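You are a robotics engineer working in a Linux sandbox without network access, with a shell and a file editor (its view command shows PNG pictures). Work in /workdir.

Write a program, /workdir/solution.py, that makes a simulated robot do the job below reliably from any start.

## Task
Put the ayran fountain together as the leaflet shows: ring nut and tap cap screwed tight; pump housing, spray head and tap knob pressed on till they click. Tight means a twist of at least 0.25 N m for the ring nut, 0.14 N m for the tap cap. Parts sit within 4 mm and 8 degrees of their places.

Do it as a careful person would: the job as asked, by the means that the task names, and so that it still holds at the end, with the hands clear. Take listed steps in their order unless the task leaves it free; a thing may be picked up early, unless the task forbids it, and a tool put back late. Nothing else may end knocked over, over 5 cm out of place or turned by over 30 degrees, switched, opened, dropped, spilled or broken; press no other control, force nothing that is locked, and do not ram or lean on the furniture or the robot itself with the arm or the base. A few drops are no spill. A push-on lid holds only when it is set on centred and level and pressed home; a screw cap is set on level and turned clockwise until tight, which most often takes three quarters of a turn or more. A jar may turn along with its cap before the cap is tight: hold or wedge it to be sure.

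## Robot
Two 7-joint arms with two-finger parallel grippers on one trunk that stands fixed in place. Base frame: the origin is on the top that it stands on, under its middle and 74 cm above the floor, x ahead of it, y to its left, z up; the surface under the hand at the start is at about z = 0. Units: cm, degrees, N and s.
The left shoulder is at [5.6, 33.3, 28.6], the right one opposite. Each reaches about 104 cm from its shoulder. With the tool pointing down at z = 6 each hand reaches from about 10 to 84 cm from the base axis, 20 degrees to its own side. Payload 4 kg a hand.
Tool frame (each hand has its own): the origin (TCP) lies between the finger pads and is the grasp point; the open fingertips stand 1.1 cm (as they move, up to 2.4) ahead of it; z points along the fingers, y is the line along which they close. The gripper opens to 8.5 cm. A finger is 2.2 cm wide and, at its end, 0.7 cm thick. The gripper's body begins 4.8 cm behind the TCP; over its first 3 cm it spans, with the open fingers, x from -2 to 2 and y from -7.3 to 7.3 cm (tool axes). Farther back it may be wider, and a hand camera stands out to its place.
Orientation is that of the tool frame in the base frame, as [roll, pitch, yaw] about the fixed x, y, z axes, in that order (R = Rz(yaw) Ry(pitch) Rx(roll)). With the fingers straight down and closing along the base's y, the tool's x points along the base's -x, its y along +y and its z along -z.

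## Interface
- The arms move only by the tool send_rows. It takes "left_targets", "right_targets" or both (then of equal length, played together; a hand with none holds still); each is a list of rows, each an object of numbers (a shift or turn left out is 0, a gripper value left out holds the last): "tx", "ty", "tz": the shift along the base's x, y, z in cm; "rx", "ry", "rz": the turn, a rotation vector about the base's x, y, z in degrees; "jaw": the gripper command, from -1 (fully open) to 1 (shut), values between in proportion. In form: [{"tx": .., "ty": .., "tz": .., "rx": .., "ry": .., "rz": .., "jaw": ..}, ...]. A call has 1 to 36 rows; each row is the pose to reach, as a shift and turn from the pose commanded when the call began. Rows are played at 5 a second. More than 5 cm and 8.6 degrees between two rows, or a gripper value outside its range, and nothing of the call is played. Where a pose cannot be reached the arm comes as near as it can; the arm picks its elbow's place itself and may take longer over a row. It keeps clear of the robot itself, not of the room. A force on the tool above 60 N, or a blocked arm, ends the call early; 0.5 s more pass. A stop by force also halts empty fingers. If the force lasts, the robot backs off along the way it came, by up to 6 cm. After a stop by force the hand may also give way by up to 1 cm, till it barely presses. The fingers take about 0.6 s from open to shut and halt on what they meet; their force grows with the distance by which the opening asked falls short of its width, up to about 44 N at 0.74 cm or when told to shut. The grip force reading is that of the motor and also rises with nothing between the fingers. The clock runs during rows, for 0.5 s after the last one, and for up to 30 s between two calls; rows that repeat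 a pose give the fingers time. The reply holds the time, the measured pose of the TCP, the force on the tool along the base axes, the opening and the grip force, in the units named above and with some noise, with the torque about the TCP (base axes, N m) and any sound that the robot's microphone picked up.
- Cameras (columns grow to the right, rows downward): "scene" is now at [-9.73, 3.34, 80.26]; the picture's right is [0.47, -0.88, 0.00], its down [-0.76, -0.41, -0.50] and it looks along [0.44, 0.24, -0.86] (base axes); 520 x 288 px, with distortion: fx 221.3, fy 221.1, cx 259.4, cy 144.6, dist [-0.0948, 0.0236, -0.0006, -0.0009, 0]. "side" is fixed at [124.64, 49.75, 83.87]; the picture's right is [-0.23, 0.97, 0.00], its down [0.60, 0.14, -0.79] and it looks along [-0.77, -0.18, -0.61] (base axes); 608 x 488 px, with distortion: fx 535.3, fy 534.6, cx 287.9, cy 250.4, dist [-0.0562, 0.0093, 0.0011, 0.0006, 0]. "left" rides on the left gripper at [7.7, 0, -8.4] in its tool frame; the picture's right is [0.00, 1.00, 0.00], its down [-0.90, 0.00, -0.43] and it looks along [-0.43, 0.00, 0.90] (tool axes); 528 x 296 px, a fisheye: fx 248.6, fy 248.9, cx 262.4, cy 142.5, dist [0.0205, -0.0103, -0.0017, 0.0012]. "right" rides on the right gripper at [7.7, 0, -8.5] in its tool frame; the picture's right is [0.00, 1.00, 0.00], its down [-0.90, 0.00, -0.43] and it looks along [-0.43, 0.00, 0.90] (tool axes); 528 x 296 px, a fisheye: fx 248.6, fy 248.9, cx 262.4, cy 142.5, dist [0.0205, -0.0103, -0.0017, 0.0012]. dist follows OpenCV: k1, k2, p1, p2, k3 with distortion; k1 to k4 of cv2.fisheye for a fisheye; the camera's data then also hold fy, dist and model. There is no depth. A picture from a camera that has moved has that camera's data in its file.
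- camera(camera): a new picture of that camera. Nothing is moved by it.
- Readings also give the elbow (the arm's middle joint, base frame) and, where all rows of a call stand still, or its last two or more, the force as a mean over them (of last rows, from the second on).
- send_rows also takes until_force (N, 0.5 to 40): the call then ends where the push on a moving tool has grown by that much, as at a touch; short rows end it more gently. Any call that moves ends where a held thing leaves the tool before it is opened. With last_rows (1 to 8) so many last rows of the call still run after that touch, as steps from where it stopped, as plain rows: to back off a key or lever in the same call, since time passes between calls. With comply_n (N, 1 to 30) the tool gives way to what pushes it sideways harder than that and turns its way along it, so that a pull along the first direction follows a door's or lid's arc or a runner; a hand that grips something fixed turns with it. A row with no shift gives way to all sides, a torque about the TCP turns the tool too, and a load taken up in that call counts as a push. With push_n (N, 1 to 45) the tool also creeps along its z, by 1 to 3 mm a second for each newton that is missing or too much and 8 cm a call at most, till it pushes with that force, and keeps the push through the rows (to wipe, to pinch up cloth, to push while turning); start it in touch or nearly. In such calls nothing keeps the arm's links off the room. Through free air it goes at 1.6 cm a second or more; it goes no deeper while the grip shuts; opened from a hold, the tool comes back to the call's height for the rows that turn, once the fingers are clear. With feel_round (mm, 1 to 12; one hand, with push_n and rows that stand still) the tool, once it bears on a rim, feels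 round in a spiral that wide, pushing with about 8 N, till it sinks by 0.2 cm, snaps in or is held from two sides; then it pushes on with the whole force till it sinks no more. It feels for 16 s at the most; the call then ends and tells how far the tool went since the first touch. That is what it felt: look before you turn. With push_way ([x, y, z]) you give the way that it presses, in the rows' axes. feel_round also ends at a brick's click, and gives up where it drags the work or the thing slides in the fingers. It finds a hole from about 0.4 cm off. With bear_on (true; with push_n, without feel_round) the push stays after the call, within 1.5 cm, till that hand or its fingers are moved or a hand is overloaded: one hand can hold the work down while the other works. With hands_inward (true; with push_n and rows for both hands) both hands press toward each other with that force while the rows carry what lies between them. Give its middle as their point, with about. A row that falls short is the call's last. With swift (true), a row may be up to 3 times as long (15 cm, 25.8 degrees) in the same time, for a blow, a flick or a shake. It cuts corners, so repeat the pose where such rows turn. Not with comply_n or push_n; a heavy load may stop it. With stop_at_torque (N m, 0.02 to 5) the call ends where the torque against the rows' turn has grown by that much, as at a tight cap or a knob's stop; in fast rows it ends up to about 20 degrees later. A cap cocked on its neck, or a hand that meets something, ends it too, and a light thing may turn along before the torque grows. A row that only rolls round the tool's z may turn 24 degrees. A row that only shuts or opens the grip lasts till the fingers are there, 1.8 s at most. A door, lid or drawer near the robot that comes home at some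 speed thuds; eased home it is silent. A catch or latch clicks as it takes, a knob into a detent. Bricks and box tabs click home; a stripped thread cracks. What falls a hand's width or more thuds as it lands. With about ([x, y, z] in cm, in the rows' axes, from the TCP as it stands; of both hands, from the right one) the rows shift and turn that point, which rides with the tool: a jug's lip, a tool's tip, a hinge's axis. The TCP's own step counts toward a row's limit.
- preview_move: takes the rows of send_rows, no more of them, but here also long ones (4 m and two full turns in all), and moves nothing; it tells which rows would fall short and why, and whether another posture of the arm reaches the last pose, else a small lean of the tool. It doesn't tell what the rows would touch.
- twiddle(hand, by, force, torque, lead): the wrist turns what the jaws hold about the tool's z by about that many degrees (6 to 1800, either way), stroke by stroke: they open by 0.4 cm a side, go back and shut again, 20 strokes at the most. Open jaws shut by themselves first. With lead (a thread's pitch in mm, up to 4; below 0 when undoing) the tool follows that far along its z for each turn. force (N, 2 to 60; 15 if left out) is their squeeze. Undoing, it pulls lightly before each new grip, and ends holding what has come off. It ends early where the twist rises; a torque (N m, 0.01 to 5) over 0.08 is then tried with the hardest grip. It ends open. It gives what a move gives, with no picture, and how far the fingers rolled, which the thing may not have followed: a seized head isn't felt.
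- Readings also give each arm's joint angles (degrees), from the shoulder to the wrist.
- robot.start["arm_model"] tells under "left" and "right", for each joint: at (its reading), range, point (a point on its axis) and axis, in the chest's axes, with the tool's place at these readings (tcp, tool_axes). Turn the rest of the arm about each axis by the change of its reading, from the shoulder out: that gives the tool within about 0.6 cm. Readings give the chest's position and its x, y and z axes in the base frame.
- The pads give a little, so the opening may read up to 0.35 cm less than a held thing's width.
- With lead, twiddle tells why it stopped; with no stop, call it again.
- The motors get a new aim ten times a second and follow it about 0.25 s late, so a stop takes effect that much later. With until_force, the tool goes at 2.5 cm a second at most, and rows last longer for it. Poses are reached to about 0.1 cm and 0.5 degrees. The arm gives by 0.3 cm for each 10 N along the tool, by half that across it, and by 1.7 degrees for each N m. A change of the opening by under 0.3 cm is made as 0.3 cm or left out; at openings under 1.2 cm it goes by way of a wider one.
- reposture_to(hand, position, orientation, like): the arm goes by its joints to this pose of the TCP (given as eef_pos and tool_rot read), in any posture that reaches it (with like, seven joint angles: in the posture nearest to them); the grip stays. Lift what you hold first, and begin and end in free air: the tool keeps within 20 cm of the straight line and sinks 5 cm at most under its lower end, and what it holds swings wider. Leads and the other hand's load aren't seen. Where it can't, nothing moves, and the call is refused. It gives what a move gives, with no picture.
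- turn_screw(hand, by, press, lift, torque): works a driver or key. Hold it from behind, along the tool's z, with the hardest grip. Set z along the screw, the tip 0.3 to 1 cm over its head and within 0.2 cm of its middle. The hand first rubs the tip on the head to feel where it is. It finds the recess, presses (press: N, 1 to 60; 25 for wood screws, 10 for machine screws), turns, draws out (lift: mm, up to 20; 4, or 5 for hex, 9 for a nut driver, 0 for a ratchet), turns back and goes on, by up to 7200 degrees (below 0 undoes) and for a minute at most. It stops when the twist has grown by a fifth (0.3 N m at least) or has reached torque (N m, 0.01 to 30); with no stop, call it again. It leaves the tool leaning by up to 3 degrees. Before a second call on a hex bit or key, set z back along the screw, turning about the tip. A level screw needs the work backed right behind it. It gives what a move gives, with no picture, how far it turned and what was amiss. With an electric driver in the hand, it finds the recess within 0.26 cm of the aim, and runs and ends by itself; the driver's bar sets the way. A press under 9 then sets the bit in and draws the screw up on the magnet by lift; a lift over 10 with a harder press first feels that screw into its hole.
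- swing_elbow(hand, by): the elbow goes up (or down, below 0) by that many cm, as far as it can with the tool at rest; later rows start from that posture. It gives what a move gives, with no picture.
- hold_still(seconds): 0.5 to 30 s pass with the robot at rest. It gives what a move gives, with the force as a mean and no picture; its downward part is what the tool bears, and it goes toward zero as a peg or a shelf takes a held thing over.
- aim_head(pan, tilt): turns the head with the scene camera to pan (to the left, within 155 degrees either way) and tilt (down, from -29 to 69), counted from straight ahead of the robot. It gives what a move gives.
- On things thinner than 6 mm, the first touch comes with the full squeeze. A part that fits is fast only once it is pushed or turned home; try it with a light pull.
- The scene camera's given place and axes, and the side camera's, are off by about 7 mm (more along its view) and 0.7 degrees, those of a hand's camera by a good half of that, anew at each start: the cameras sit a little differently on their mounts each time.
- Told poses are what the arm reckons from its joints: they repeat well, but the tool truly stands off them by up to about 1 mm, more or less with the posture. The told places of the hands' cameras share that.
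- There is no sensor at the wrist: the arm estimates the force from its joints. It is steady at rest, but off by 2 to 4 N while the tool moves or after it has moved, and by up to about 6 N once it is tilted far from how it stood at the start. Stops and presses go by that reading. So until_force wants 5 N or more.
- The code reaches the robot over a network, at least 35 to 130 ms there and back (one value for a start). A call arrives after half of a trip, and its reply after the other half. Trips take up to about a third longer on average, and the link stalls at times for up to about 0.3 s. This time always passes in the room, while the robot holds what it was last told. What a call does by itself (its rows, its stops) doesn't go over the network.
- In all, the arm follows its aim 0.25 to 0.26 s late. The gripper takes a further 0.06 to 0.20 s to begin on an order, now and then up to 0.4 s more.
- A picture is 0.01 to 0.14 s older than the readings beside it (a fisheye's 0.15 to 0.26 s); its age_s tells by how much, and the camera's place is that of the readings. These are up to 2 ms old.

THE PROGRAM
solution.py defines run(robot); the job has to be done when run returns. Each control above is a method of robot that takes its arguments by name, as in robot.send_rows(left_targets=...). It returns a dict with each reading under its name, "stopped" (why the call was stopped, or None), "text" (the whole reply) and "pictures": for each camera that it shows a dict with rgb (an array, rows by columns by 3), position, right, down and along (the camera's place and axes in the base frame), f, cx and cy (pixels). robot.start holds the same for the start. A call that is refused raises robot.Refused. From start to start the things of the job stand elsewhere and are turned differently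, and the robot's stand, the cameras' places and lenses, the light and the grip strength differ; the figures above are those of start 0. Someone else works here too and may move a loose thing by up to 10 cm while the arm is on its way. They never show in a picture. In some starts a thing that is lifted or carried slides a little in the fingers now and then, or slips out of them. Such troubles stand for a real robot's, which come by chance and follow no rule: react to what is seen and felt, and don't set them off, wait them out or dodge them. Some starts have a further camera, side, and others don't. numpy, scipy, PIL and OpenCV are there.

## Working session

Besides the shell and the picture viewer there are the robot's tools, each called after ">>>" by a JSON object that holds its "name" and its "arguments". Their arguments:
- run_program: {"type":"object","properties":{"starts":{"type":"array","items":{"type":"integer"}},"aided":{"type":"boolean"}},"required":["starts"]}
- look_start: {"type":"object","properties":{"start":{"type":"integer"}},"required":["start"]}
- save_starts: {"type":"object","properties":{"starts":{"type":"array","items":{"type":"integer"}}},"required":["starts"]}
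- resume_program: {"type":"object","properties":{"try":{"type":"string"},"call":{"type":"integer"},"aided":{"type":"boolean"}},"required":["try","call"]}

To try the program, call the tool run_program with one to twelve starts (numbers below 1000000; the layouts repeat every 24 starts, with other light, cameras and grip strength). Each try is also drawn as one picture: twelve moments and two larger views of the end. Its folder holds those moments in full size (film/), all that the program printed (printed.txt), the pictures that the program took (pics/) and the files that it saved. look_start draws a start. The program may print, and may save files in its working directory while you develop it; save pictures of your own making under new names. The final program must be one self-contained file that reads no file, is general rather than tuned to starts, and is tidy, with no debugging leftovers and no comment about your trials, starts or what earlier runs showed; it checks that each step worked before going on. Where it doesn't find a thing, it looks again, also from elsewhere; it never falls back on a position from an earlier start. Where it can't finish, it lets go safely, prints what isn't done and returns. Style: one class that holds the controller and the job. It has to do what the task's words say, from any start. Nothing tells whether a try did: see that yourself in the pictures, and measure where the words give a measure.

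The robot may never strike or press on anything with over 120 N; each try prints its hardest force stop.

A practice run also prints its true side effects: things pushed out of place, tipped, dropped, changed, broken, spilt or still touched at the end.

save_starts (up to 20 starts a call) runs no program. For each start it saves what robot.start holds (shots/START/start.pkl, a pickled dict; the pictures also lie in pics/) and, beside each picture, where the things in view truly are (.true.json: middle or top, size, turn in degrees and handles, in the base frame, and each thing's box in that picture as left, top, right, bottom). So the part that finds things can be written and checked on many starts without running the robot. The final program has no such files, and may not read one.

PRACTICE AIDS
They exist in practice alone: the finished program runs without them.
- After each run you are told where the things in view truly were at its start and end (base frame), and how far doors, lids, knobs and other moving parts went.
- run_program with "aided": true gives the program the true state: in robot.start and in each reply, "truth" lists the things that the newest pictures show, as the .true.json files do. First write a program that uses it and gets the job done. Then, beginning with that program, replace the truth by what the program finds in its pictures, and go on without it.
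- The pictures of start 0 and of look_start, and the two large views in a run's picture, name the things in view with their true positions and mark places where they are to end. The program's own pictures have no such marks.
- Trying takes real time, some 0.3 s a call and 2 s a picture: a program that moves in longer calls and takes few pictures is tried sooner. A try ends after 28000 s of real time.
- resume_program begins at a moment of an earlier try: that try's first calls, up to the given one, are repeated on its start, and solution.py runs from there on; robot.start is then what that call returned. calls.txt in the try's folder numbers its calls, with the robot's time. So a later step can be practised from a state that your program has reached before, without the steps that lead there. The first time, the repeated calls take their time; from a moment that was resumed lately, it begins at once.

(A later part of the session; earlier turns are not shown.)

```bash
cd /workdir; grep -E '^(tw|press|touch|set|at|grip|   truth|[0-9]|   >|      heard)' runs/017_start7/printed.txt | cut -c1-210 | head -70; grep -E '^(tw|   >|   truth ring)' runs/012_start7/printed.txt | cut -c1-250; grep -E '^(tw|press|push|set|   truth)' runs/014_start7/printed.txt | cut -c1-200
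```

```text
press 20 foot [37.91 29.17 14.9 ] left t 681.5 [37.91, 29.17, 23.5] [-173.2    0.5    0.1] F [4.9, -1.2, 0.1] T [0.05, 0.1, 0.11] w 0.84 g 47.8 q7 -11.7 stopped in row 30 (left hand): the force on the tool chan
   truth tap piston [37.9, 29.2, 19.0] 23.0 1 [14.9, 23.1]
      heard None | allow [190.0, -170.0]
press 20 foot [37.9  29.17 14.89] left t 683.4 [37.9, 29.17, 23.49] [-173.1    0.4    0.1] F [4.3, 0.2, 0.2] T [0.1, 0.04, 0.12] w 0.84 g 47.9 q7 -11.9 stopped in row 6 (left hand): the force on the tool change
   truth tap piston [37.9, 29.2, 19.0] 23.0 1 [14.9, 23.1]
      heard None | allow [190.0, -170.0]
   truth tap piston [37.9, 29.2, 19.0] 23.0 0 [14.9, 23.1]
touch 23.03782602501462 left t 691.9 [37.74, 29.19, 25.46] [-173.1   -0.2   -0.3] F [-1.0, 1.7, 0.2] T [-0.43, -0.24, -0.08] w 0.0 g 38.7 q7 -12.5 stopped in row 18 (left hand): the force on the tool changed by
press 23.04782602501462 left t 695.4 [37.8, 29.17, 25.47] [-173.1    0.2   -0. ] F [-0.5, 0.5, 1.0] T [-0.32, -0.29, -0.04] w 0.0 g 38.1 q7 -12.3 stopped in row 15 (left hand): the force on the tool changed by 
   truth tap piston [37.9, 29.2, 19.0] 23.0 1 [14.9, 23.1]
      heard None | allow [190.0, -160.0]
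at left t 720.0 [50.86, 69.19, 2.78] [-173.5    0.3   -0.1] F [1.8, 0.7, -0.7] T [-0.09, 0.17, 0.02] w 4.85 g 0.0 q7 54.4 
grip left t 721.8 [50.87, 69.19, 2.81] [-173.5    0.3   -0.1] F [1.6, 0.4, -0.1] T [-0.05, 0.12, 0.01] w 3.19 g 47.6 q7 54.4 
   truth tap cap [50.9, 69.2, 0.8] 115.0 0 [0.0, 1.6]
   truth tap cap [50.9, 69.2, 3.8] 115.0 0 [3.0, 4.6]
   truth tap cap [37.9, 29.2, 24.9] 115.0 0 [24.1, 25.7]
set foot [37.75 29.16 19.39] left t 741.7 [37.82, 29.17, 22.2] [-173.     0.    -0.1] F [1.1, 0.3, -0.9] T [0.03, 0.1, 0.13] w 3.19 g 47.8 q7 -9.7 stopped in row 27 (left hand): the force on the tool changed by
   truth tap cap [37.8, 29.2, 20.2] 115.0 0 [19.4, 21.0]
tw left t 775.0 [37.8, 29.19, 21.99] [-172.9    0.5    0.4] F [1.4, -1.3, -1.4] T [0.12, 0.21, -0.01] w 4.8 g 0.0 q7 -11.1 
   truth tap cap [37.8, 29.2, 20.0] 113.0 0 [19.2, 20.8]
360.0 None
tw left t 808.4 [37.79, 29.2, 21.82] [-172.6    0.5    0.6] F [0.7, 0.4, -1.2] T [-0.02, 0.0, -0.06] w 4.8 g 0.0 q7 -12.1 
   truth tap cap [37.8, 29.2, 19.9] 113.0 0 [19.1, 20.7]
360.0 None
tw left t 848.8 [37.76, 29.21, 21.61] [-170.7    1.     0.8] F [1.1, -0.7, -1.0] T [0.1, 0.13, -0.06] w 4.8 g 0.2 q7 -14.5 the twist at the wrist rose to the torque asked for
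   truth tap cap [37.8, 29.2, 19.7] 116.0 0 [18.9, 20.5]
350.0 the twist at the wrist rose to the torque asked for
at left t 859.3 [39.72, 81.01, 3.05] [-172.9    0.    -0.2] F [1.3, 0.0, -1.6] T [-0.06, 0.12, -0.04] w 4.01 g 0.1 q7 62.5 
grip left t 861.1 [39.72, 81.01, 3.07] [-172.9    0.    -0.2] F [1.2, 0.2, -1.3] T [-0.07, 0.11, -0.04] w 2.4 g 47.6 q7 62.5 
   truth tap knob [39.7, 81.1, 1.2] 100.0 0 [0.0, 2.4]
   truth tap knob [39.7, 81.1, 4.2] 100.0 0 [3.0, 5.4]
   truth tap knob [37.8, 29.2, 25.2] 100.0 0 [24.0, 26.5]
set foot [37.82 29.19 22.06] left t 881.2 [37.86, 29.14, 25.13] [-172.9    0.     0. ] F [1.2, 0.3, 1.1] T [0.16, 0.0, -0.09] w 2.4 g 47.4 q7 -13.6 stopped in row 25 (left hand): the force on the tool changed b
   truth tap knob [37.9, 29.2, 23.2] 100.0 0 [22.0, 24.5]
   truth tap knob [37.9, 29.2, 23.2] 100.0 1 [22.0, 24.5]
   truth tap piston [37.9, 29.2, 19.0] 23.0 1 [14.9, 23.1]
touch left t 888.9 [37.79, 29.15, 26.8] [-173.4    0.     0. ] F [-0.1, 0.0, -0.7] T [0.15, -0.13, -0.02] w 0.0 g 37.5 q7 -13.2 stopped in row 14 (left hand): the force on the tool changed by as much as was ask
press 10 tip 24.36499564080375 left t 890.8 [37.88, 29.18, 26.8] [-173.4    0.1    0. ] F [0.5, 0.7, 0.5] T [0.04, -0.11, -0.11] w 0.0 g 38.3 q7 -13.1 stopped in row 6 (left hand): the force on the tool changed
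   truth tap knob [38.0, 29.2, 23.2] 100.0 1 [22.0, 24.5]
      heard None | allow [190.0, -160.0]
press 15 tip 24.344995640803752 left t 893.4 [37.88, 29.19, 26.78] [-173.4    0.5    0.1] F [0.3, 0.7, -1.1] T [0.05, -0.14, -0.14] w 0.0 g 38.4 q7 -13.1 stopped in row 10 (left hand): the force on the tool cha
   truth tap knob [37.9, 29.2, 23.2] 100.0 1 [22.0, 24.4]
      heard None | allow [190.0, -160.0]
press 20 tip 24.234995640803753 left t 896.4 [37.87, 29.15, 26.67] [-173.4    0.7    0.1] F [-0.4, 1.2, -0.1] T [-0.14, -0.27, -0.03] w 0.0 g 38.5 q7 -13.1 stopped in row 11 (left hand): the force on the tool c
   truth tap knob [37.9, 29.2, 23.1] 100.0 1 [21.9, 24.3]
      heard snap | allow [190.0, -160.0]
   truth tap knob [37.9, 29.2, 23.1] 100.0 1 [21.9, 24.3]
   truth tap piston [37.9, 29.2, 19.0] 23.0 1 [14.9, 23.1]
tw left t 341.0 [23.12, 27.37, 17.47] [-310.    -0.1    1.2] F [1.1, -1.4, -0.8] T [0.1, -0.16, -0.06] w 7.2 g 0.1 q7 110.7 
   truth ring nut [23.2, 27.4, 15.6] 83.0 0 [14.9, 16.4]
tw left t 373.4 [23.07, 27.46, 17.38] [-309.8   -0.4    0.5] F [-1.3, -0.2, -0.8] T [-0.05, -0.3, -0.22] w 7.2 g 0.1 q7 110.8 
   truth ring nut [23.2, 27.4, 15.6] 84.0 0 [14.8, 16.3]
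tw left t 406.8 [23.13, 27.39, 17.36] [-310.1   -0.2    0.4] F [1.0, 0.7, -1.2] T [0.01, 0.04, -0.05] w 7.2 g 0.0 q7 111.4 
   truth ring nut [23.2, 27.4, 15.5] 83.0 0 [14.7, 16.2]
tw left t 418.9 [23.15, 27.39, 17.34] [-318.4   -0.1    0.3] F [-0.4, 1.2, -1.3] T [-0.07, -0.12, -0.09] w 7.2 g 0.1 q7 119.8 the twist at the wrist rose to the torque asked for
   truth ring nut [23.2, 27.4, 15.5] 74.0 0 [14.7, 16.2]
   truth riser tube [29.2, 44.2, 5.8] 115.0 0 [0.5, 11.0]
   truth riser tube [29.3, 44.2, 9.8] 115.0 0 [4.6, 15.1]
   truth riser tube [23.1, 27.4, 27.9] 115.0 0 [22.6, 33.2]
set foot [23.12 27.4  19.33] left t 529.2 [23.17, 27.39, 29.84] [-83.1   0.   -0. ] F [1.0, 0.6, -1.1] T [-0.06, 0.11, 0.09] w 1.61 g 48.0 q7 -102.6 stopped in row 25 (left hand): the force on the too
   truth riser tube [23.2, 27.3, 24.6] 115.0 0 [19.4, 29.9]
press 12 foot [23.12 27.4  19.34] left t 531.2 [23.17, 27.39, 29.85] [-83.   0.  -0.] F [0.0, 0.9, -0.7] T [-0.06, -0.03, 0.06] w 1.61 g 47.5 q7 -102.6 stopped in row 7 (left hand): the force on the t
   truth riser tube [23.2, 27.3, 24.6] 115.0 0 [19.4, 29.9]
press 20 foot [23.12 27.38 19.34] left t 533.9 [23.17, 27.37, 29.85] [-83.   0.  -0.] F [-0.3, 0.9, -0.3] T [-0.16, 0.01, 0.07] w 1.61 g 47.4 q7 -102.7 stopped in row 10 (left hand): the force on the 
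   truth riser tube [23.2, 27.3, 24.6] 115.0 0 [19.4, 29.9]
   truth riser tube [23.2, 27.3, 24.6] 115.0 0 [19.4, 29.9]
   truth froth dish [27.2, 61.7, 1.7] 81.0 0 [0.0, 3.4]
   truth froth dish [27.1, 61.7, 4.7] 81.0 0 [3.0, 6.4]
   truth froth dish [23.2, 27.4, 32.6] 81.0 0 [30.9, 34.3]
set foot [23.1  27.38 23.33] left t 566.2 [23.12, 27.42, 27.62] [-179.6    0.3   -0. ] F [1.4, 0.5, -2.8] T [-0.22, 0.04, -0.05] w 2.57 g 47.5 q7 -27.0 stopped in row 33 (left hand): the force on the 
   truth froth dish [23.2, 27.4, 25.1] 81.0 0 [23.4, 26.8]
   truth froth dish [23.2, 27.4, 25.1] 81.0 0 [23.4, 26.8]
   truth riser tube [23.2, 27.3, 24.6] 115.0 0 [19.4, 29.9]
   truth spray head [30.2, 75.5, 1.4] 65.0 0 [0.0, 2.7]
   truth spray head [30.2, 75.5, 4.4] 65.0 0 [3.0, 5.7]
   truth spray head [23.1, 27.3, 32.3] 65.0 1 [30.9, 33.7]
set foot [23.17 27.43 29.29] left t 597.6 [23.16, 27.41, 32.57] [-180.3   -0.2    0.3] F [0.3, -1.1, -1.4] T [0.21, 0.02, -0.02] w 4.01 g 47.7 q7 -24.2 stopped in row 20 (left hand): the force on the 
   truth spray head [23.3, 27.4, 30.7] 65.0 1 [29.3, 32.1]
   truth spray head [23.2, 27.4, 30.7] 65.0 1 [29.3, 32.1]
   truth riser tube [23.2, 27.4, 24.6] 115.0 0 [19.4, 29.9]
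press 12 tip 31.770367403042172 left t 607.2 [23.17, 27.38, 34.22] [-180.2   -0.2    0.3] F [0.0, 0.0, -1.7] T [0.18, -0.05, -0.13] w 1.01 g 0.0 q7 -24.0 stopped in row 7 (left hand): the force on the
   truth spray head [23.2, 27.4, 30.5] 65.0 3 [29.0, 32.0]
press 20 tip 31.300367403042173 left t 610.9 [23.2, 27.34, 33.75] [-180.2    0.2    0.4] F [0.6, -1.7, 0.9] T [0.39, -0.01, -0.25] w 1.01 g 0.1 q7 -24.0 stopped in row 15 (left hand): the force on the
   truth spray head [23.2, 27.4, 30.0] 65.0 2 [28.6, 31.5]
   truth spray head [23.2, 27.4, 30.0] 65.0 2 [28.6, 31.5]
   truth riser tube [23.2, 27.4, 24.6] 115.0 0 [19.4, 29.9]
```

```bash
cd /workdir && ls -la . src dev tmp | head -100 && cat src/a_head.py src/b_class.py
```

```text
.:
total 48
drwxr-xr-x  9 agent agent 4096 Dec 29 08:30 .
drwxr-xr-x 22 root  root  4096 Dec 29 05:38 ..
drwxr-xr-x  2 agent agent 4096 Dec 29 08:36 dev
drwxr-xr-x  2 agent agent 4096 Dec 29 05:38 pics
drwxr-xr-x 25 agent agent 4096 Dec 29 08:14 runs
drwxr-xr-x 26 agent agent 4096 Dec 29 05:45 shots
-rw-r--r--  1 agent agent 8700 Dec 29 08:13 solution.py
drwxr-xr-x  2 agent agent 4096 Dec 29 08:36 src
drwxr-xr-x  3 agent agent 4096 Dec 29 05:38 start0
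drwxr-xr-x  2 agent agent 4096 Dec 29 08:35 tmp

dev:
total 56
drwxr-xr-x 2 agent agent 4096 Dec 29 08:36 .
drwxr-xr-x 9 agent agent 4096 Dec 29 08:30 ..
-rw-r--r-- 1 agent agent 2770 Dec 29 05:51 ba.py
-rw-r--r-- 1 agent agent 5618 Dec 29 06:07 base.py
-rw-r--r-- 1 agent agent 1757 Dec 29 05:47 cam.py
-rw-r--r-- 1 agent agent  355 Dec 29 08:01 data.py
-rw-r--r-- 1 agent agent 2268 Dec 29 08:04 h.py
-rw-r--r-- 1 agent agent 2936 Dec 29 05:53 meas.py
-rw-r--r-- 1 agent agent 3048 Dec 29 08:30 off.py
-rw-r--r-- 1 agent agent 2530 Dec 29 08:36 tune.py
-rw-r--r-- 1 agent agent 2912 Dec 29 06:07 x1.py
-rw-r--r-- 1 agent agent  814 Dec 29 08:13 x2.py
-rw-r--r-- 1 agent agent 2006 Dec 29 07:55 x3.py

src:
total 40
drwxr-xr-x 2 agent agent 4096 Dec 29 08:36 .
drwxr-xr-x 9 agent agent 4096 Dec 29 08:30 ..
-rw-r--r-- 1 agent agent 9432 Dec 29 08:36 a_head.py
-rw-r--r-- 1 agent agent  410 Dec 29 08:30 b_class.py
-rw-r--r-- 1 agent agent 7835 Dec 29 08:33 c_vision.py
-rw-r--r-- 1 agent agent 4961 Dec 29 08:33 d_find.py

tmp:
total 18740
drwxr-xr-x 2 agent agent    4096 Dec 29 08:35 .
drwxr-xr-x 9 agent agent    4096 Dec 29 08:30 ..
-rw-r--r-- 1 agent agent  195569 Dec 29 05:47 L0.png
-rw-r--r-- 1 agent agent  193764 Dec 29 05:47 L1.png
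-rw-r--r-- 1 agent agent  208379 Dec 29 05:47 L10.png
-rw-r--r-- 1 agent agent  192530 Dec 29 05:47 L11.png
-rw-r--r-- 1 agent agent  252257 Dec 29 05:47 L12.png
-rw-r--r-- 1 agent agent  205346 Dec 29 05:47 L13.png
-rw-r--r-- 1 agent agent  214227 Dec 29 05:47 L14.png
-rw-r--r-- 1 agent agent  213733 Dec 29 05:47 L15.png
-rw-r--r-- 1 agent agent  257794 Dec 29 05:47 L16.png
-rw-r--r-- 1 agent agent  248222 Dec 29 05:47 L17.png
-rw-r--r-- 1 agent agent  201191 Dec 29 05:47 L18.png
-rw-r--r-- 1 agent agent  213715 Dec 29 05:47 L19.png
-rw-r--r-- 1 agent agent  199334 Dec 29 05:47 L2.png
-rw-r--r-- 1 agent agent  219325 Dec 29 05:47 L20.png
-rw-r--r-- 1 agent agent  192587 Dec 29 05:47 L21.png
-rw-r--r-- 1 agent agent  261121 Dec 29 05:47 L22.png
-rw-r--r-- 1 agent agent  254366 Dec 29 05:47 L23.png
-rw-r--r-- 1 agent agent  217636 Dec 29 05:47 L3.png
-rw-r--r-- 1 agent agent  207801 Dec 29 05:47 L4.png
-rw-r--r-- 1 agent agent  227180 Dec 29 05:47 L5.png
-rw-r--r-- 1 agent agent  182505 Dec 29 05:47 L6.png
-rw-r--r-- 1 agent agent  248127 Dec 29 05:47 L7.png
-rw-r--r-- 1 agent agent  210947 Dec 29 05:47 L8.png
-rw-r--r-- 1 agent agent  237387 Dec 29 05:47 L9.png
-rw-r--r-- 1 agent agent    1094 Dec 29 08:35 M.pkl
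-rw-r--r-- 1 agent agent     602 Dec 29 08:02 X.pkl
-rw-r--r-- 1 agent agent    1188 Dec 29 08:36 a.py
-rw-r--r-- 1 agent agent   26288 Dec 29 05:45 all.txt
-rw-r--r-- 1 agent agent     621 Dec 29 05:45 b.py
-rw-r--r-- 1 agent agent     348 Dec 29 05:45 c.py
-rw-r--r-- 1 agent agent     607 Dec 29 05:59 d.py
-rw-r--r-- 1 agent agent     505 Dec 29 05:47 l.py
-rw-r--r-- 1 agent agent  924384 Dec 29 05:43 left.png
-rw-r--r-- 1 agent agent 2032936 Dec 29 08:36 m.png
-rw-r--r-- 1 agent agent 4127403 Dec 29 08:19 m0.png
-rw-r--r-- 1 agent agent 2021291 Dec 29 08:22 m1.png
-rw-r--r-- 1 agent agent  724585 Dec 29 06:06 m2.png
-rw-r--r-- 1 agent agent     632 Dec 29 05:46 mont.py
-rw-r--r-- 1 agent agent    3819 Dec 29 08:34 o1.txt
-rw-r--r-- 1 agent agent    3747 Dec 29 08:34 o2.txt
-rw-r--r-- 1 agent agent     914 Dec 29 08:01 pm.py
-rw-r--r-- 1 agent agent 1014788 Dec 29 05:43 right.png
-rw-r--r-- 1 agent agent 1032274 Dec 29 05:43 scene.png
-rw-r--r-- 1 agent agent 1901622 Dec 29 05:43 side.png
-rw-r--r-- 1 agent agent     272 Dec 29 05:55 xr.npy
"""Puts the ayran fountain together, guided by the camera on the left hand.

Lengths are in cm, angles in degrees. A pose is a 4 x 4 matrix. A thing's own frame has its origin
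in the middle of its foot, z up and x the way it faces. A hand's frame has its origin at the TCP,
z up along the arm and its camera towards -x. A stance is a hand's [x, y, z, yaw, pitch].
"""
from collections import namedtuple
from types import SimpleNamespace

import cv2
import numpy as np
from scipy.optimize import least_squares
from scipy.spatial.transform import Rotation

UP = np.array([0.0, 0.0, 1.0])
TOOL = np.diag([-1.0, 1.0, -1.0])  # the robot's tool axes in a hand's frame

# Shapes are made of upright solids. "edges" names the lines that a picture shows of a solid:
# t the edges of its top, r its rims and s its sides where they are part of the shape's contour.
Solid = namedtuple('Solid', 'z0 z1 r0 r1 wall x y half_x half_y edges')


def drum(z0, z1, r0, r1=None, wall=0.0, at=(0.0, 0.0), edges='trs'):
    return Solid(z0, z1, r0, r0 if r1 is None else r1, wall, *at, 0.0, 0.0, edges)


def box(z0, z1, size, wall=0.0, at=(0.0, 0.0), edges='t'):
    return Solid(z0, z1, 0.0, 0.0, wall, *at, size[0] / 2, size[1] / 2, edges)


TAP, TRAY_SEAT, BLOCK_HOLE = 14.8, 14.8, 2.8
SHAPES = {
    'fountain': [box(0, 1.2, (28, 19), at=(4.5, 0)), box(1.2, 2.0, (6.6, 10), wall=0.4, at=(TRAY_SEAT, 0), edges=''),
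                 box(11.5, 13, (3.8, 3), at=(10.5, 0), edges=''), box(13, 16.55, (1.3, 3), at=(11.75, 0), edges=''),
                 drum(1.2, 13.2, 8.9, edges=''), drum(13.2, 13.6, 7.36, edges='t'), drum(13.2, 14.25, 8.57, wall=1.21, edges='t'),
                 drum(13.5, 16.6, 2.3, edges=''), drum(16.6, 16.85, 2.3, 2.1, edges='t'), drum(16.85, 18.7, 0.3, edges='')],
    'block': [box(0, 2.7, (5, 11))],
    'tray': [box(0, 0.3, (5.6, 9), edges=''), box(0, 2.2, (5.6, 9), wall=0.3)],
    'grid': [box(0, 0.4, (4.5, 7.3)), *[box(0, 2, (4.5, 0.4), at=(0, y), edges='ts') for y in (-3.85, 3.85)]],
    'gasket': [drum(0, 0.75, 2.88, wall=0.43)],
    'basin': [drum(0, 0.15, 7.5, wall=5.05, edges='t'), box(0.5, 2, (5.5, 1.4), at=(11, 0), edges=''),
              *[box(4, 5, (4, 2.4), at=(0, y)) for y in (-11.6, 11.6)],
              drum(0, 5.7, 1.2, wall=0.47, at=(TAP, 0)), drum(0, 6, 7.7, 10.58, wall=0.4, edges='t')],
    'nut': [drum(0, 1.45, 2.9, wall=0.51)],
    'impeller': [drum(0, 0.3, 1.9), drum(0.3, 1.65, 0.72, wall=0.42, edges='t')],
    'housing': [drum(0, 3.0, 2.7), drum(3.0, 5.25, 1.25, wall=0.42)],
    'riser': [drum(3.6, 4.0, 1.3), drum(0, 10.5, 0.8, wall=0.2)],
    'dish': [drum(0, 0.3, 3.3, edges='t'), drum(0, 1.4, 3.4, 4.58, wall=0.3), drum(0.3, 3.35, 1.3, wall=0.48)],
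    'head': [drum(0, 1.2, 1.2, edges='rs'), drum(1.2, 1.95, 2.0), drum(1.95, 2.7, 2.0, 0.8, edges='rs')],
    'piston': [drum(0, 3.2, 0.7), drum(3.2, 8.2, 0.4)],
    'cap': [drum(0, 1.55, 1.59, wall=1.13)],
    'knob': [drum(0, 1.55, 1.2, edges='rs'), drum(1.55, 2.1, 1.2, 0.9, edges='rs'), drum(2.1, 2.4, 0.9, 0.3, edges='rs')],
}
# After how many degrees a thing looks the same again, and the step in which its turn is searched for.
TURNS = {'fountain': (360, 3), 'basin': (360, 4), 'block': (180, 6), 'tray': (180, 6), 'grid': (180, 6)}

# A thing seen from above: a ring of its colour at a height, from "hole" to "inner", and none of it beyond "outer".
Blot = namedtuple('Blot', 'colour height hole inner outer')
BLOTS = {
    'fountain': Blot('dark', 14.2, 7.4, 8.5, 9.0), 'basin': Blot('copper', 4.0, 0, 9.0, 11.5),
    'block': Blot('wood', 2.0, 0, 2.6, 6.2), 'tray': Blot('blue', 1.2, 0, 2.8, 5.3),
    'dish': Blot('copper', 1.0, 0, 4.0, 5.0), 'gasket': Blot('red', 0.4, 2.3, 3.0, 3.3),
    'impeller': Blot('blue', 0.5, 0, 1.7, 2.3), 'housing': Blot('white', 2.8, 0, 2.3, 3.6),
    'head': Blot('gold', 1.7, 0, 1.8, 2.4), 'cap': Blot('gold', 1.0, 0, 1.5, 2.0),
    'nut': Blot('dark', 0.75, 2.2, 3.0, 3.4), 'knob': Blot('dark', 1.2, 0, 1.1, 1.7),
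    'grid': Blot('striped', 0.4, 0, 2.2, 4.9),
}
HUES = {'red': (4, 14), 'copper': (45, 8), 'wood': (62, 6), 'gold': (84, 12), 'blue': (225, 20)}
CELL = 0.4
TABLE = np.stack(np.meshgrid(np.arange(-6, 66, CELL), np.arange(-46, 100, CELL), [0.0]), -1)[:, :, 0]


def heading(angle):
    angle = np.radians(angle)
    return np.stack([np.cos(angle), np.sin(angle), 0 * angle], -1)


def pose(position=(0, 0, 0), yaw=0.0, pitch=0.0, roll=0.0):
    result = np.eye(4)
    result[:3, :3] = Rotation.from_euler('ZYX', [yaw, pitch, roll], degrees=True).as_matrix()
    result[:3, 3] = position
    return result


def angles(frame):
    return Rotation.from_matrix(frame[:3, :3]).as_euler('ZYX', degrees=True)


def into_base(frame, points):
    return np.asarray(points) @ frame[:3, :3].T + frame[:3, 3]


def into_frame(frame, points):
    return (np.asarray(points) - frame[:3, 3]) @ frame[:3, :3]


def tip_reach(width):
    """How far the fingertips stand ahead of the TCP at this opening."""
    return np.sqrt(5.75 ** 2 - (width / 2 - 0.565) ** 2) - 3.3


def hand_spheres(width):
    """Rows of [x, y, z, radius] that cover a hand at this opening."""
    tip, pad = -tip_reach(width), width / 2
    finger = [(x, pad + 0.35, tip + z, 0.38) for x in (-0.75, 0, 0.75) for z in (0.38, 1.0, 1.6, 2.2)]
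    finger += [(x, pad + y, tip + z, r) for x in (-0.6, 0.6) for y, z, r in ((0.6, 3.1, 0.65), (1.0, 4.0, 0.9))]
    finger += [(x, y, z, r) for x in (-0.7, 0.7)
               for y, z, r in ((pad + 1.9, tip + 5.3, 1.3), (pad / 2 + 3.6, tip / 2 + 6.4, 1.4), (5.4, 8.2, 1.5))]
    body = [(0, y, 7.2, 2.4) for y in (-2, 2)] + [(0, 0, 11.5, 4.2), (-8.3, 0, 9.7, 2), (-6, 0, 13, 2.5), (3.5, 0, 10.3, 2.4)]
    body += [(0, 0, z, 4.8) for z in (15, 19, 23, 27, 31)]
    return np.array(finger + [(x, -y, z, r) for x, y, z, r in finger] + body)


def gap(solids, points):
    """Distance from points, in a shape's own frame, to that shape; below 0 inside it."""
    nearest = np.full(points.shape[:-1], np.inf)
    for s in solids:
        x, y, z = abs(points[..., 0] - s.x) - s.half_x, abs(points[..., 1] - s.y) - s.half_y, points[..., 2]
        side = np.hypot(np.maximum(x, 0), np.maximum(y, 0)) + np.minimum(np.maximum(x, y), 0)
        side -= np.interp(z, (s.z0, s.z1), (s.r0, s.r1))
        if s.wall:
            side = np.maximum(side, -side - s.wall)
        over = np.maximum(s.z0 - z, z - s.z1)
        nearest = np.minimum(nearest, np.hypot(np.maximum(side, 0), np.maximum(over, 0)) + np.minimum(np.maximum(side, over), 0))
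    return nearest


def line(start, end, spacing):
    """Rows of [point, tangent] along a straight edge."""
    step = np.subtract(end, start)
    length = np.linalg.norm(step)
    count = max(int(length / spacing), 1)
    return np.c_[start + np.outer((np.arange(count) + 0.5) / count, step), np.tile(step / length, (count, 1))]


def corners(s, z, inset=0.0):
    return [s.x, s.y, z] + np.array([(1, 1, 0), (-1, 1, 0), (-1, -1, 0), (1, -1, 0)]) * [s.half_x - inset, s.half_y - inset, 0]


def rim(s, z, inset, spacing):
    """Rows of [point, tangent] round a solid at a height, that far inside its skin."""
    if s.half_x:
        ends = corners(s, z, inset)
        return np.vstack([line(ends[i - 1], ends[i], spacing) for i in range(4)])
    radius = np.interp(z, (s.z0, s.z1), (s.r0, s.r1)) - inset
    turn = np.linspace(0, 360, int(np.clip(2 * np.pi * radius / spacing, 12, 96)), endpoint=False)
    return np.c_[[s.x, s.y, z] + radius * heading(turn), heading(turn + 90)]


def sides(s, eye):
    """The ends of the upright lines along which an eye may see a solid end."""
    if s.half_x:
        return zip(corners(s, s.z0), corners(s, s.z1))
    away = eye[:2] - (s.x, s.y)
    grazing = (s.r0 - (s.r0 - s.r1) / (s.z1 - s.z0) * (eye[2] - s.z0)) / (np.linalg.norm(away) + 1e-6)
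    if abs(grazing) >= 1:
        return []
    outward = heading(np.degrees(np.arctan2(away[1], away[0]) + np.arccos(grazing) * np.array([-1, 1])))
    return zip([s.x, s.y, s.z0] + s.r0 * outward, [s.x, s.y, s.z1] + s.r1 * outward)


def outline(solids, eye, spacing):
    """Rows of [point, tangent] along the edges that an eye sees of a shape, in its own frame."""
    creases, contours = [np.empty((0, 6))], [np.empty((0, 6))]
    for s in solids:
        for inset in {0.0, s.wall}:
            if 't' in s.edges:
                creases.append(rim(s, s.z1, inset, spacing))
            if 'r' in s.edges:
                contours += [rim(s, z, inset, spacing) for z in ([s.z0] if 't' in s.edges else [s.z0, s.z1])]
        if 's' in s.edges:
            contours += [line(foot, top, 1.5 * spacing) for foot, top in sides(s, eye)]
    creases, contours = np.vstack(creases), np.vstack(contours)
    contours = contours[unhidden(solids, contours[:, :3], 2 * contours[:, :3] - eye)]
    edges = np.vstack([creases, contours])
    return edges[unhidden(solids, edges[:, :3], eye)]


def unhidden(solids, points, eye):
    """Whether the sight from each point to the eye is free of a shape."""
    rays = eye - points
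    rays = rays / np.linalg.norm(rays, axis=-1, keepdims=True)
    steps = np.linspace(0.25, 4.5, 36) ** 2
    return gap(solids, points[:, None] + rays[:, None] * steps[:, None]).min(-1) > -0.012


def sample(image, pixels):
    pixels = pixels.astype(np.float32)
    return cv2.remap(image, pixels[..., 0], pixels[..., 1], cv2.INTER_LINEAR)


def ramp(value, zero, one):
    return np.clip((value - zero) / (one - zero), 0, 1)


class FountainJob:
    """The controller and the job."""

    def __init__(self, robot):
        self.robot = robot
        self.now = robot.start    # the latest readings
        self.mount = np.eye(4)    # how the left camera sits off its told place
        self.table = np.zeros(3)  # the table's colour, as in a view's light
        self.things = {}          # name: pose, of all that is not in the hand
```

```bash
cd /workdir && cat src/c_vision.py src/d_find.py
```

```text
    # ------------------------------------------------------------------ pictures

    def view_of(self, picture, hand, width):
        view = SimpleNamespace(hand=hand, camera=np.eye(4), lens=picture['dist'],
                               focal=np.array([picture['f'], picture['fy']]), middle=np.array([picture['cx'], picture['cy']]))
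        view.camera[:3] = np.transpose([picture['right'], picture['down'], picture['along'], picture['position']])
        rgb = cv2.GaussianBlur(picture['rgb'].astype(np.float32), (0, 0), 0.5) + 8
        view.light = np.log(rgb)
        level = cv2.GaussianBlur(rgb.mean(2, keepdims=True), (0, 0), 5)[..., None] + 8
        dx, dy = (cv2.Sobel(rgb, cv2.CV_32F, *order, scale=1 / 8) / level for order in ((1, 0), (0, 1)))
        view.slopes = np.dstack([(dx * dx).mean(2), (dx * dy).mean(2), (dy * dy).mean(2)])
        rows, columns = np.indices(view.light.shape[:2])
        view.free = (np.hypot(columns - view.middle[0], rows - view.middle[1]) < 255).astype(np.float32)
        view.free[[0, 1, -2, -1]] = 0
        spheres = hand_spheres(width)
        spheres = spheres[spheres[:, 2] < 6]
        centres = into_base(hand, spheres[:, :3])
        sizes = view.focal[0] * spheres[:, 3] / np.linalg.norm(centres - self.eye(view), axis=1)
        for pixel, size in zip(self.project(view, centres), sizes):
            cv2.circle(view.free, tuple(int(p) for p in pixel), int(size) + 3, 0, -1)
        return view

    def eye(self, view):
        return (view.camera @ self.mount)[:3, 3]

    def project(self, view, points, mount=None):
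        """The fisheye picture's pixels of points in the base frame."""
        seen = into_frame(view.camera @ (self.mount if mount is None else mount), points)
        aside = np.hypot(seen[..., 0], seen[..., 1]) + 1e-9
        angle = np.arctan2(aside, seen[..., 2])
        spread = angle * np.polyval([*view.lens[3::-1], 1], np.minimum(angle, 1.3) ** 2) / aside
        return seen[..., :2] * spread[..., None] * view.focal + view.middle

    def edges_in(self, view, name, frame, solids=None):
        """A thing's edges that a view should show: points in its own frame, pixels, and normals in the picture."""
        eye = into_frame(frame, self.eye(view))
        solids = solids or SHAPES[name]
        edges = outline(solids, eye, np.linalg.norm(eye - solids[-1].z1 * UP) / 70)
        points = into_base(frame, edges[:, :3])
        pixels = self.project(view, points)
        keep = sample(view.free, pixels[None])[0] > 0.9 if len(edges) else np.zeros(0, bool)
        for other, place in self.things.items():
            if other != name and keep.any():
                keep[keep] = unhidden(SHAPES[other], into_frame(place, points[keep]), into_frame(place, self.eye(view)))
        along = self.project(view, into_base(frame, edges[:, :3] + 0.01 * edges[:, 3:])) - pixels
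        normals = along[:, ::-1] * [1, -1] / (np.linalg.norm(along, axis=1, keepdims=True) + 1e-9)
        return edges[keep, :3], pixels[keep], normals[keep]

    @staticmethod
    def contrast(view, pixels, normals):
        """How strongly the picture changes along the normals, and across them."""
        xx, xy, yy = np.moveaxis(sample(view.slopes, pixels), -1, 0)
        x, y = normals[..., 0], normals[..., 1]
        along = np.maximum(xx * x * x + 2 * xy * x * y + yy * y * y, 0)
        return np.sqrt(along), np.sqrt(np.maximum(xx + yy - along, 0))

    def best_shift(self, view, pixels, normals, roam):
        """The shift, of up to roam pixels, that lays expected edges best on the picture's, and how well."""
        steps = np.linspace(-roam, roam, 2 * min(int(roam), 12) + 1)
        shifts = np.stack(np.meshgrid(steps, steps), -1).reshape(-1, 2)
        along, across = self.contrast(view, pixels[:, None] + shifts, normals[:, None])
        clear = np.maximum(along - across - 0.006, 0)
        scores = (clear / (clear + 0.04)).sum(0) / (len(pixels) + 10) * (1 - 0.1 * (shifts ** 2).sum(1) / roam ** 2)
        return shifts[scores.argmax()], scores.max()

    def nearest_edges(self, view, pixels, normals, reach):
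        """For each expected edge point, how far along its normal the picture has an edge, and how clearly."""
        offsets = np.arange(-reach - 1, reach + 1.1, 0.5)
        along, across = self.contrast(view, pixels[:, None] + normals[:, None] * offsets[:, None], normals[:, None])
        before, here, after = along[:, :-2], along[:, 1:-1], along[:, 2:]
        clear = np.maximum(here - across[:, 1:-1] - 0.006, 0)
        peaks = ((here >= before) & (here > after)) * clear / (clear + 0.025)
        best = np.arange(len(pixels)), (peaks * np.exp(-0.5 * (offsets[1:-1] / reach) ** 2)).argmax(1)
        nudge = (before - after)[best] / np.minimum((before - 2 * here + after)[best], -1e-9) / 4
        return offsets[1:-1][best[1]] + np.clip(nudge, -0.5, 0.5), peaks[best]

    def fit(self, name, views, placing, slack, roam=0.0, solids=None):
        """Lays a thing's edges on those in the views, which may be off by roam cm at first.

        placing(x, view) gives the thing's pose and the camera's mount for the unknowns x, which are expected
        to lie within slack of 0. Returns x and the share of the thing's edges that the views bear out.
        """
        x, slack, support = np.zeros(len(slack)), np.array(slack, float), 0.0
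        for reach in (3.0, 2.5, 1.5, 1.5):
            matches = []
            for view in views:
                frame, mount = placing(x, view)
                points, _, normals = self.edges_in(view, name, frame, solids)
                if len(points) < 8:
                    continue
                pixels = self.project(view, into_base(frame, points), mount)
                if roam:
                    scale = view.focal[0] / np.linalg.norm(self.eye(view) - into_base(frame, points.mean(0)))
                    pixels += self.best_shift(view, pixels, normals, roam * scale)[0]
                offsets, weights = self.nearest_edges(view, pixels, normals, reach)
                matches.append((view, points, normals, (pixels * normals).sum(1) + offsets, weights))
            if not matches:
                return x, 0.0

            def misses(trial):
                return np.concatenate([(self.project(view, into_base(frame, points), mount) * normals).sum(1) - found
                                       for view, points, normals, found, _ in matches for frame, mount in [placing(trial, view)]])

            weights = np.concatenate([match[-1] for match in matches])
            x = least_squares(lambda trial: np.r_[misses(trial) * weights, 0.3 * trial / slack], x, x_scale=slack,
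                              loss='soft_l1' if roam else 'cauchy', f_scale=reach / 4, max_nfev=10).x
            support, roam = np.mean(ramp(weights, 0.1, 0.4) * ramp(abs(misses(x)), 1.6, 0.8)), 0.0
        return x, support

    def settle(self, name, frame, views, roam=1.0, solids=None):
        """Where, near this pose and at its height, a thing stands in the views, and how well they bear it out."""
        def moved(x):
            return pose([x[0], x[1], 0]) @ frame @ pose(yaw=x[2] * (name in TURNS))
        x, support = self.fit(name, views, lambda x, view: (moved(x), self.mount), (2, 2, 10), roam, solids)
        return moved(x), support

    def calibrate(self, views):
        """Finds how the camera sits on the hand, and the fountain's place, from views all round the fountain."""
        fountain, mount = self.things['fountain'], self.mount

        def placing(x, view=None):
            return fountain @ pose([x[0], x[1], 0], x[2]), mount @ pose(x[3:6], *x[6:])
        x, support = self.fit('fountain', views, placing, (2, 2, 5, 0.5, 0.5, 0.5, 0.5, 0.5, 0.5), roam=1.6)
        self.things['fountain'], self.mount = placing(x)
        return support

    # ------------------------------------------------------------------ finding things

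    def learn_table_colour(self, views):
        points = TABLE[40:-50:5, 45:-55:5]
        lights = np.vstack([sample(view.light, pixels)[sample(view.free, pixels) > 0.9]
                            for view in views for pixels in [self.project(view, points)]])
        self.table = np.median(lights, 0)

    def likeness(self, view, colour):
        """How much each pixel looks like a colour, from 0 to 1."""
        light = view.light - self.table
        value, red, yellow = light.max(2), light[..., 0] - light[..., 1], light[..., 1] - light[..., 2]
        chroma = np.hypot(red, yellow)
        if colour in HUES:
            hue, leeway = HUES[colour]
            off = abs((np.degrees(np.arctan2(yellow, red)) - hue + 180) % 360 - 180)
            return ramp(chroma, 0.15, 0.33) * ramp(off, leeway + 6, leeway)
        if colour == 'striped':
            busy = cv2.blur(np.sqrt(view.slopes[..., 0] + view.slopes[..., 2]), (3, 3))
            return ramp(chroma, 0.3, 0.15) * ramp(cv2.morphologyEx(busy, cv2.MORPH_OPEN, np.ones((9, 9))), 0.012, 0.04)
        return ramp(chroma, 0.35, 0.2) * (ramp(value, 0.2, 0.55) if colour == 'white' else ramp(value, 0.15, -0.6))

    def spots(self, name, views):
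        """Places on the table that have a thing's colour and size, the likeliest first, with their scores."""
        blot = BLOTS[name]
        reach = int((blot.outer + 1.2) / CELL)
        radius = CELL * np.hypot(*np.mgrid[-reach:reach + 1, -reach:reach + 1])
        inside = (radius >= blot.hole) & (radius <= blot.inner)
        around = (radius < blot.hole - 0.4) | ((radius >= blot.outer) & (radius <= blot.outer + 1.2))
        total, weight = 0.0, 0.0
        for view in views:
            points = TABLE + blot.height * UP
            pixels, rays = self.project(view, points), self.eye(view) - points
            free = sample(view.free, pixels)
            match = sample(self.likeness(view, blot.colour), pixels) * free
            (seen_in, seen_around), (hits_in, hits_around) = (
                [cv2.filter2D(image, -1, mask / mask.sum()) for mask in (inside, around)] for image in (free, match))
            worth = (seen_in > 0.6) * (seen_around > 0.3) * (rays[..., 2] / np.linalg.norm(rays, axis=-1)) ** 6
            total += worth * (hits_in / (seen_in + 0.02) - hits_around / (seen_around + 0.02))
            weight += worth
        scores = total / (weight + 0.02)
        peaks = np.argwhere((scores == cv2.dilate(scores, np.ones((9, 9)))) & (scores > 0.12))
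        return sorted(((TABLE[row, column], scores[row, column]) for row, column in peaks), key=lambda spot: -spot[1])

    def best_views(self, name, frame, views, count):
        """The views that show most of a thing, and from near."""
        def worth(view):
            ray = self.eye(view) - frame[:3, 3]
            edges = outline(SHAPES[name], into_frame(frame, self.eye(view)), np.linalg.norm(ray) / 70)
            return len(self.edges_in(view, name, frame)[0]) / (len(edges) + 1) * (ray[2] / np.linalg.norm(ray)) ** 2
        rated = sorted(((worth(view), index) for index, view in enumerate(views)), reverse=True)
        return [views[index] for rating, index in rated[:count] if rating > 0.2]

    def search(self, name, views):
        """A thing's pose, if the views show it standing anywhere on the table."""
        best, best_score, tried = None, 0.12, 0
        for spot, score in self.spots(name, views):
            if score < best_score or tried == 6:
                break
            if self.room(spot[None] + 0.5 * UP, skip=(name,)) < 0.7 * BLOTS[name].inner:
                continue
            shown = self.best_views(name, pose(spot), views, 3)
            if not shown:
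                continue
            tried += 1
            turned = [pose(spot, yaw) for yaw in range(0, *TURNS.get(name, (1, 1)))]
            frame = max(turned, key=lambda frame: sum(
                self.best_shift(view, pixels, normals, view.focal[0] / np.linalg.norm(self.eye(view) - spot))[1]
                for view in shown[:2] for _, pixels, normals in [self.edges_in(view, name, frame)] if len(pixels)))
            frame, support = self.settle(name, frame, shown, roam=1.5)
            self.note('   cand', name, spot[:2].round(1), round(score, 2), round(support, 2))
            if support > 0.35 and score * support > best_score:
                best, best_score = frame, score * support
        return best

    def room(self, points, radii=0.0, skip=()):
        """The least distance between each set of spheres and the known things."""
        nearest = np.full(points.shape[:-2], np.inf)
        for name, frame in self.things.items():
            if name not in skip:
                nearest = np.minimum(nearest, (gap(SHAPES[name], into_frame(frame, points)) - radii).min(-1))
        return nearest

    def note(self, *words):
        pass
```

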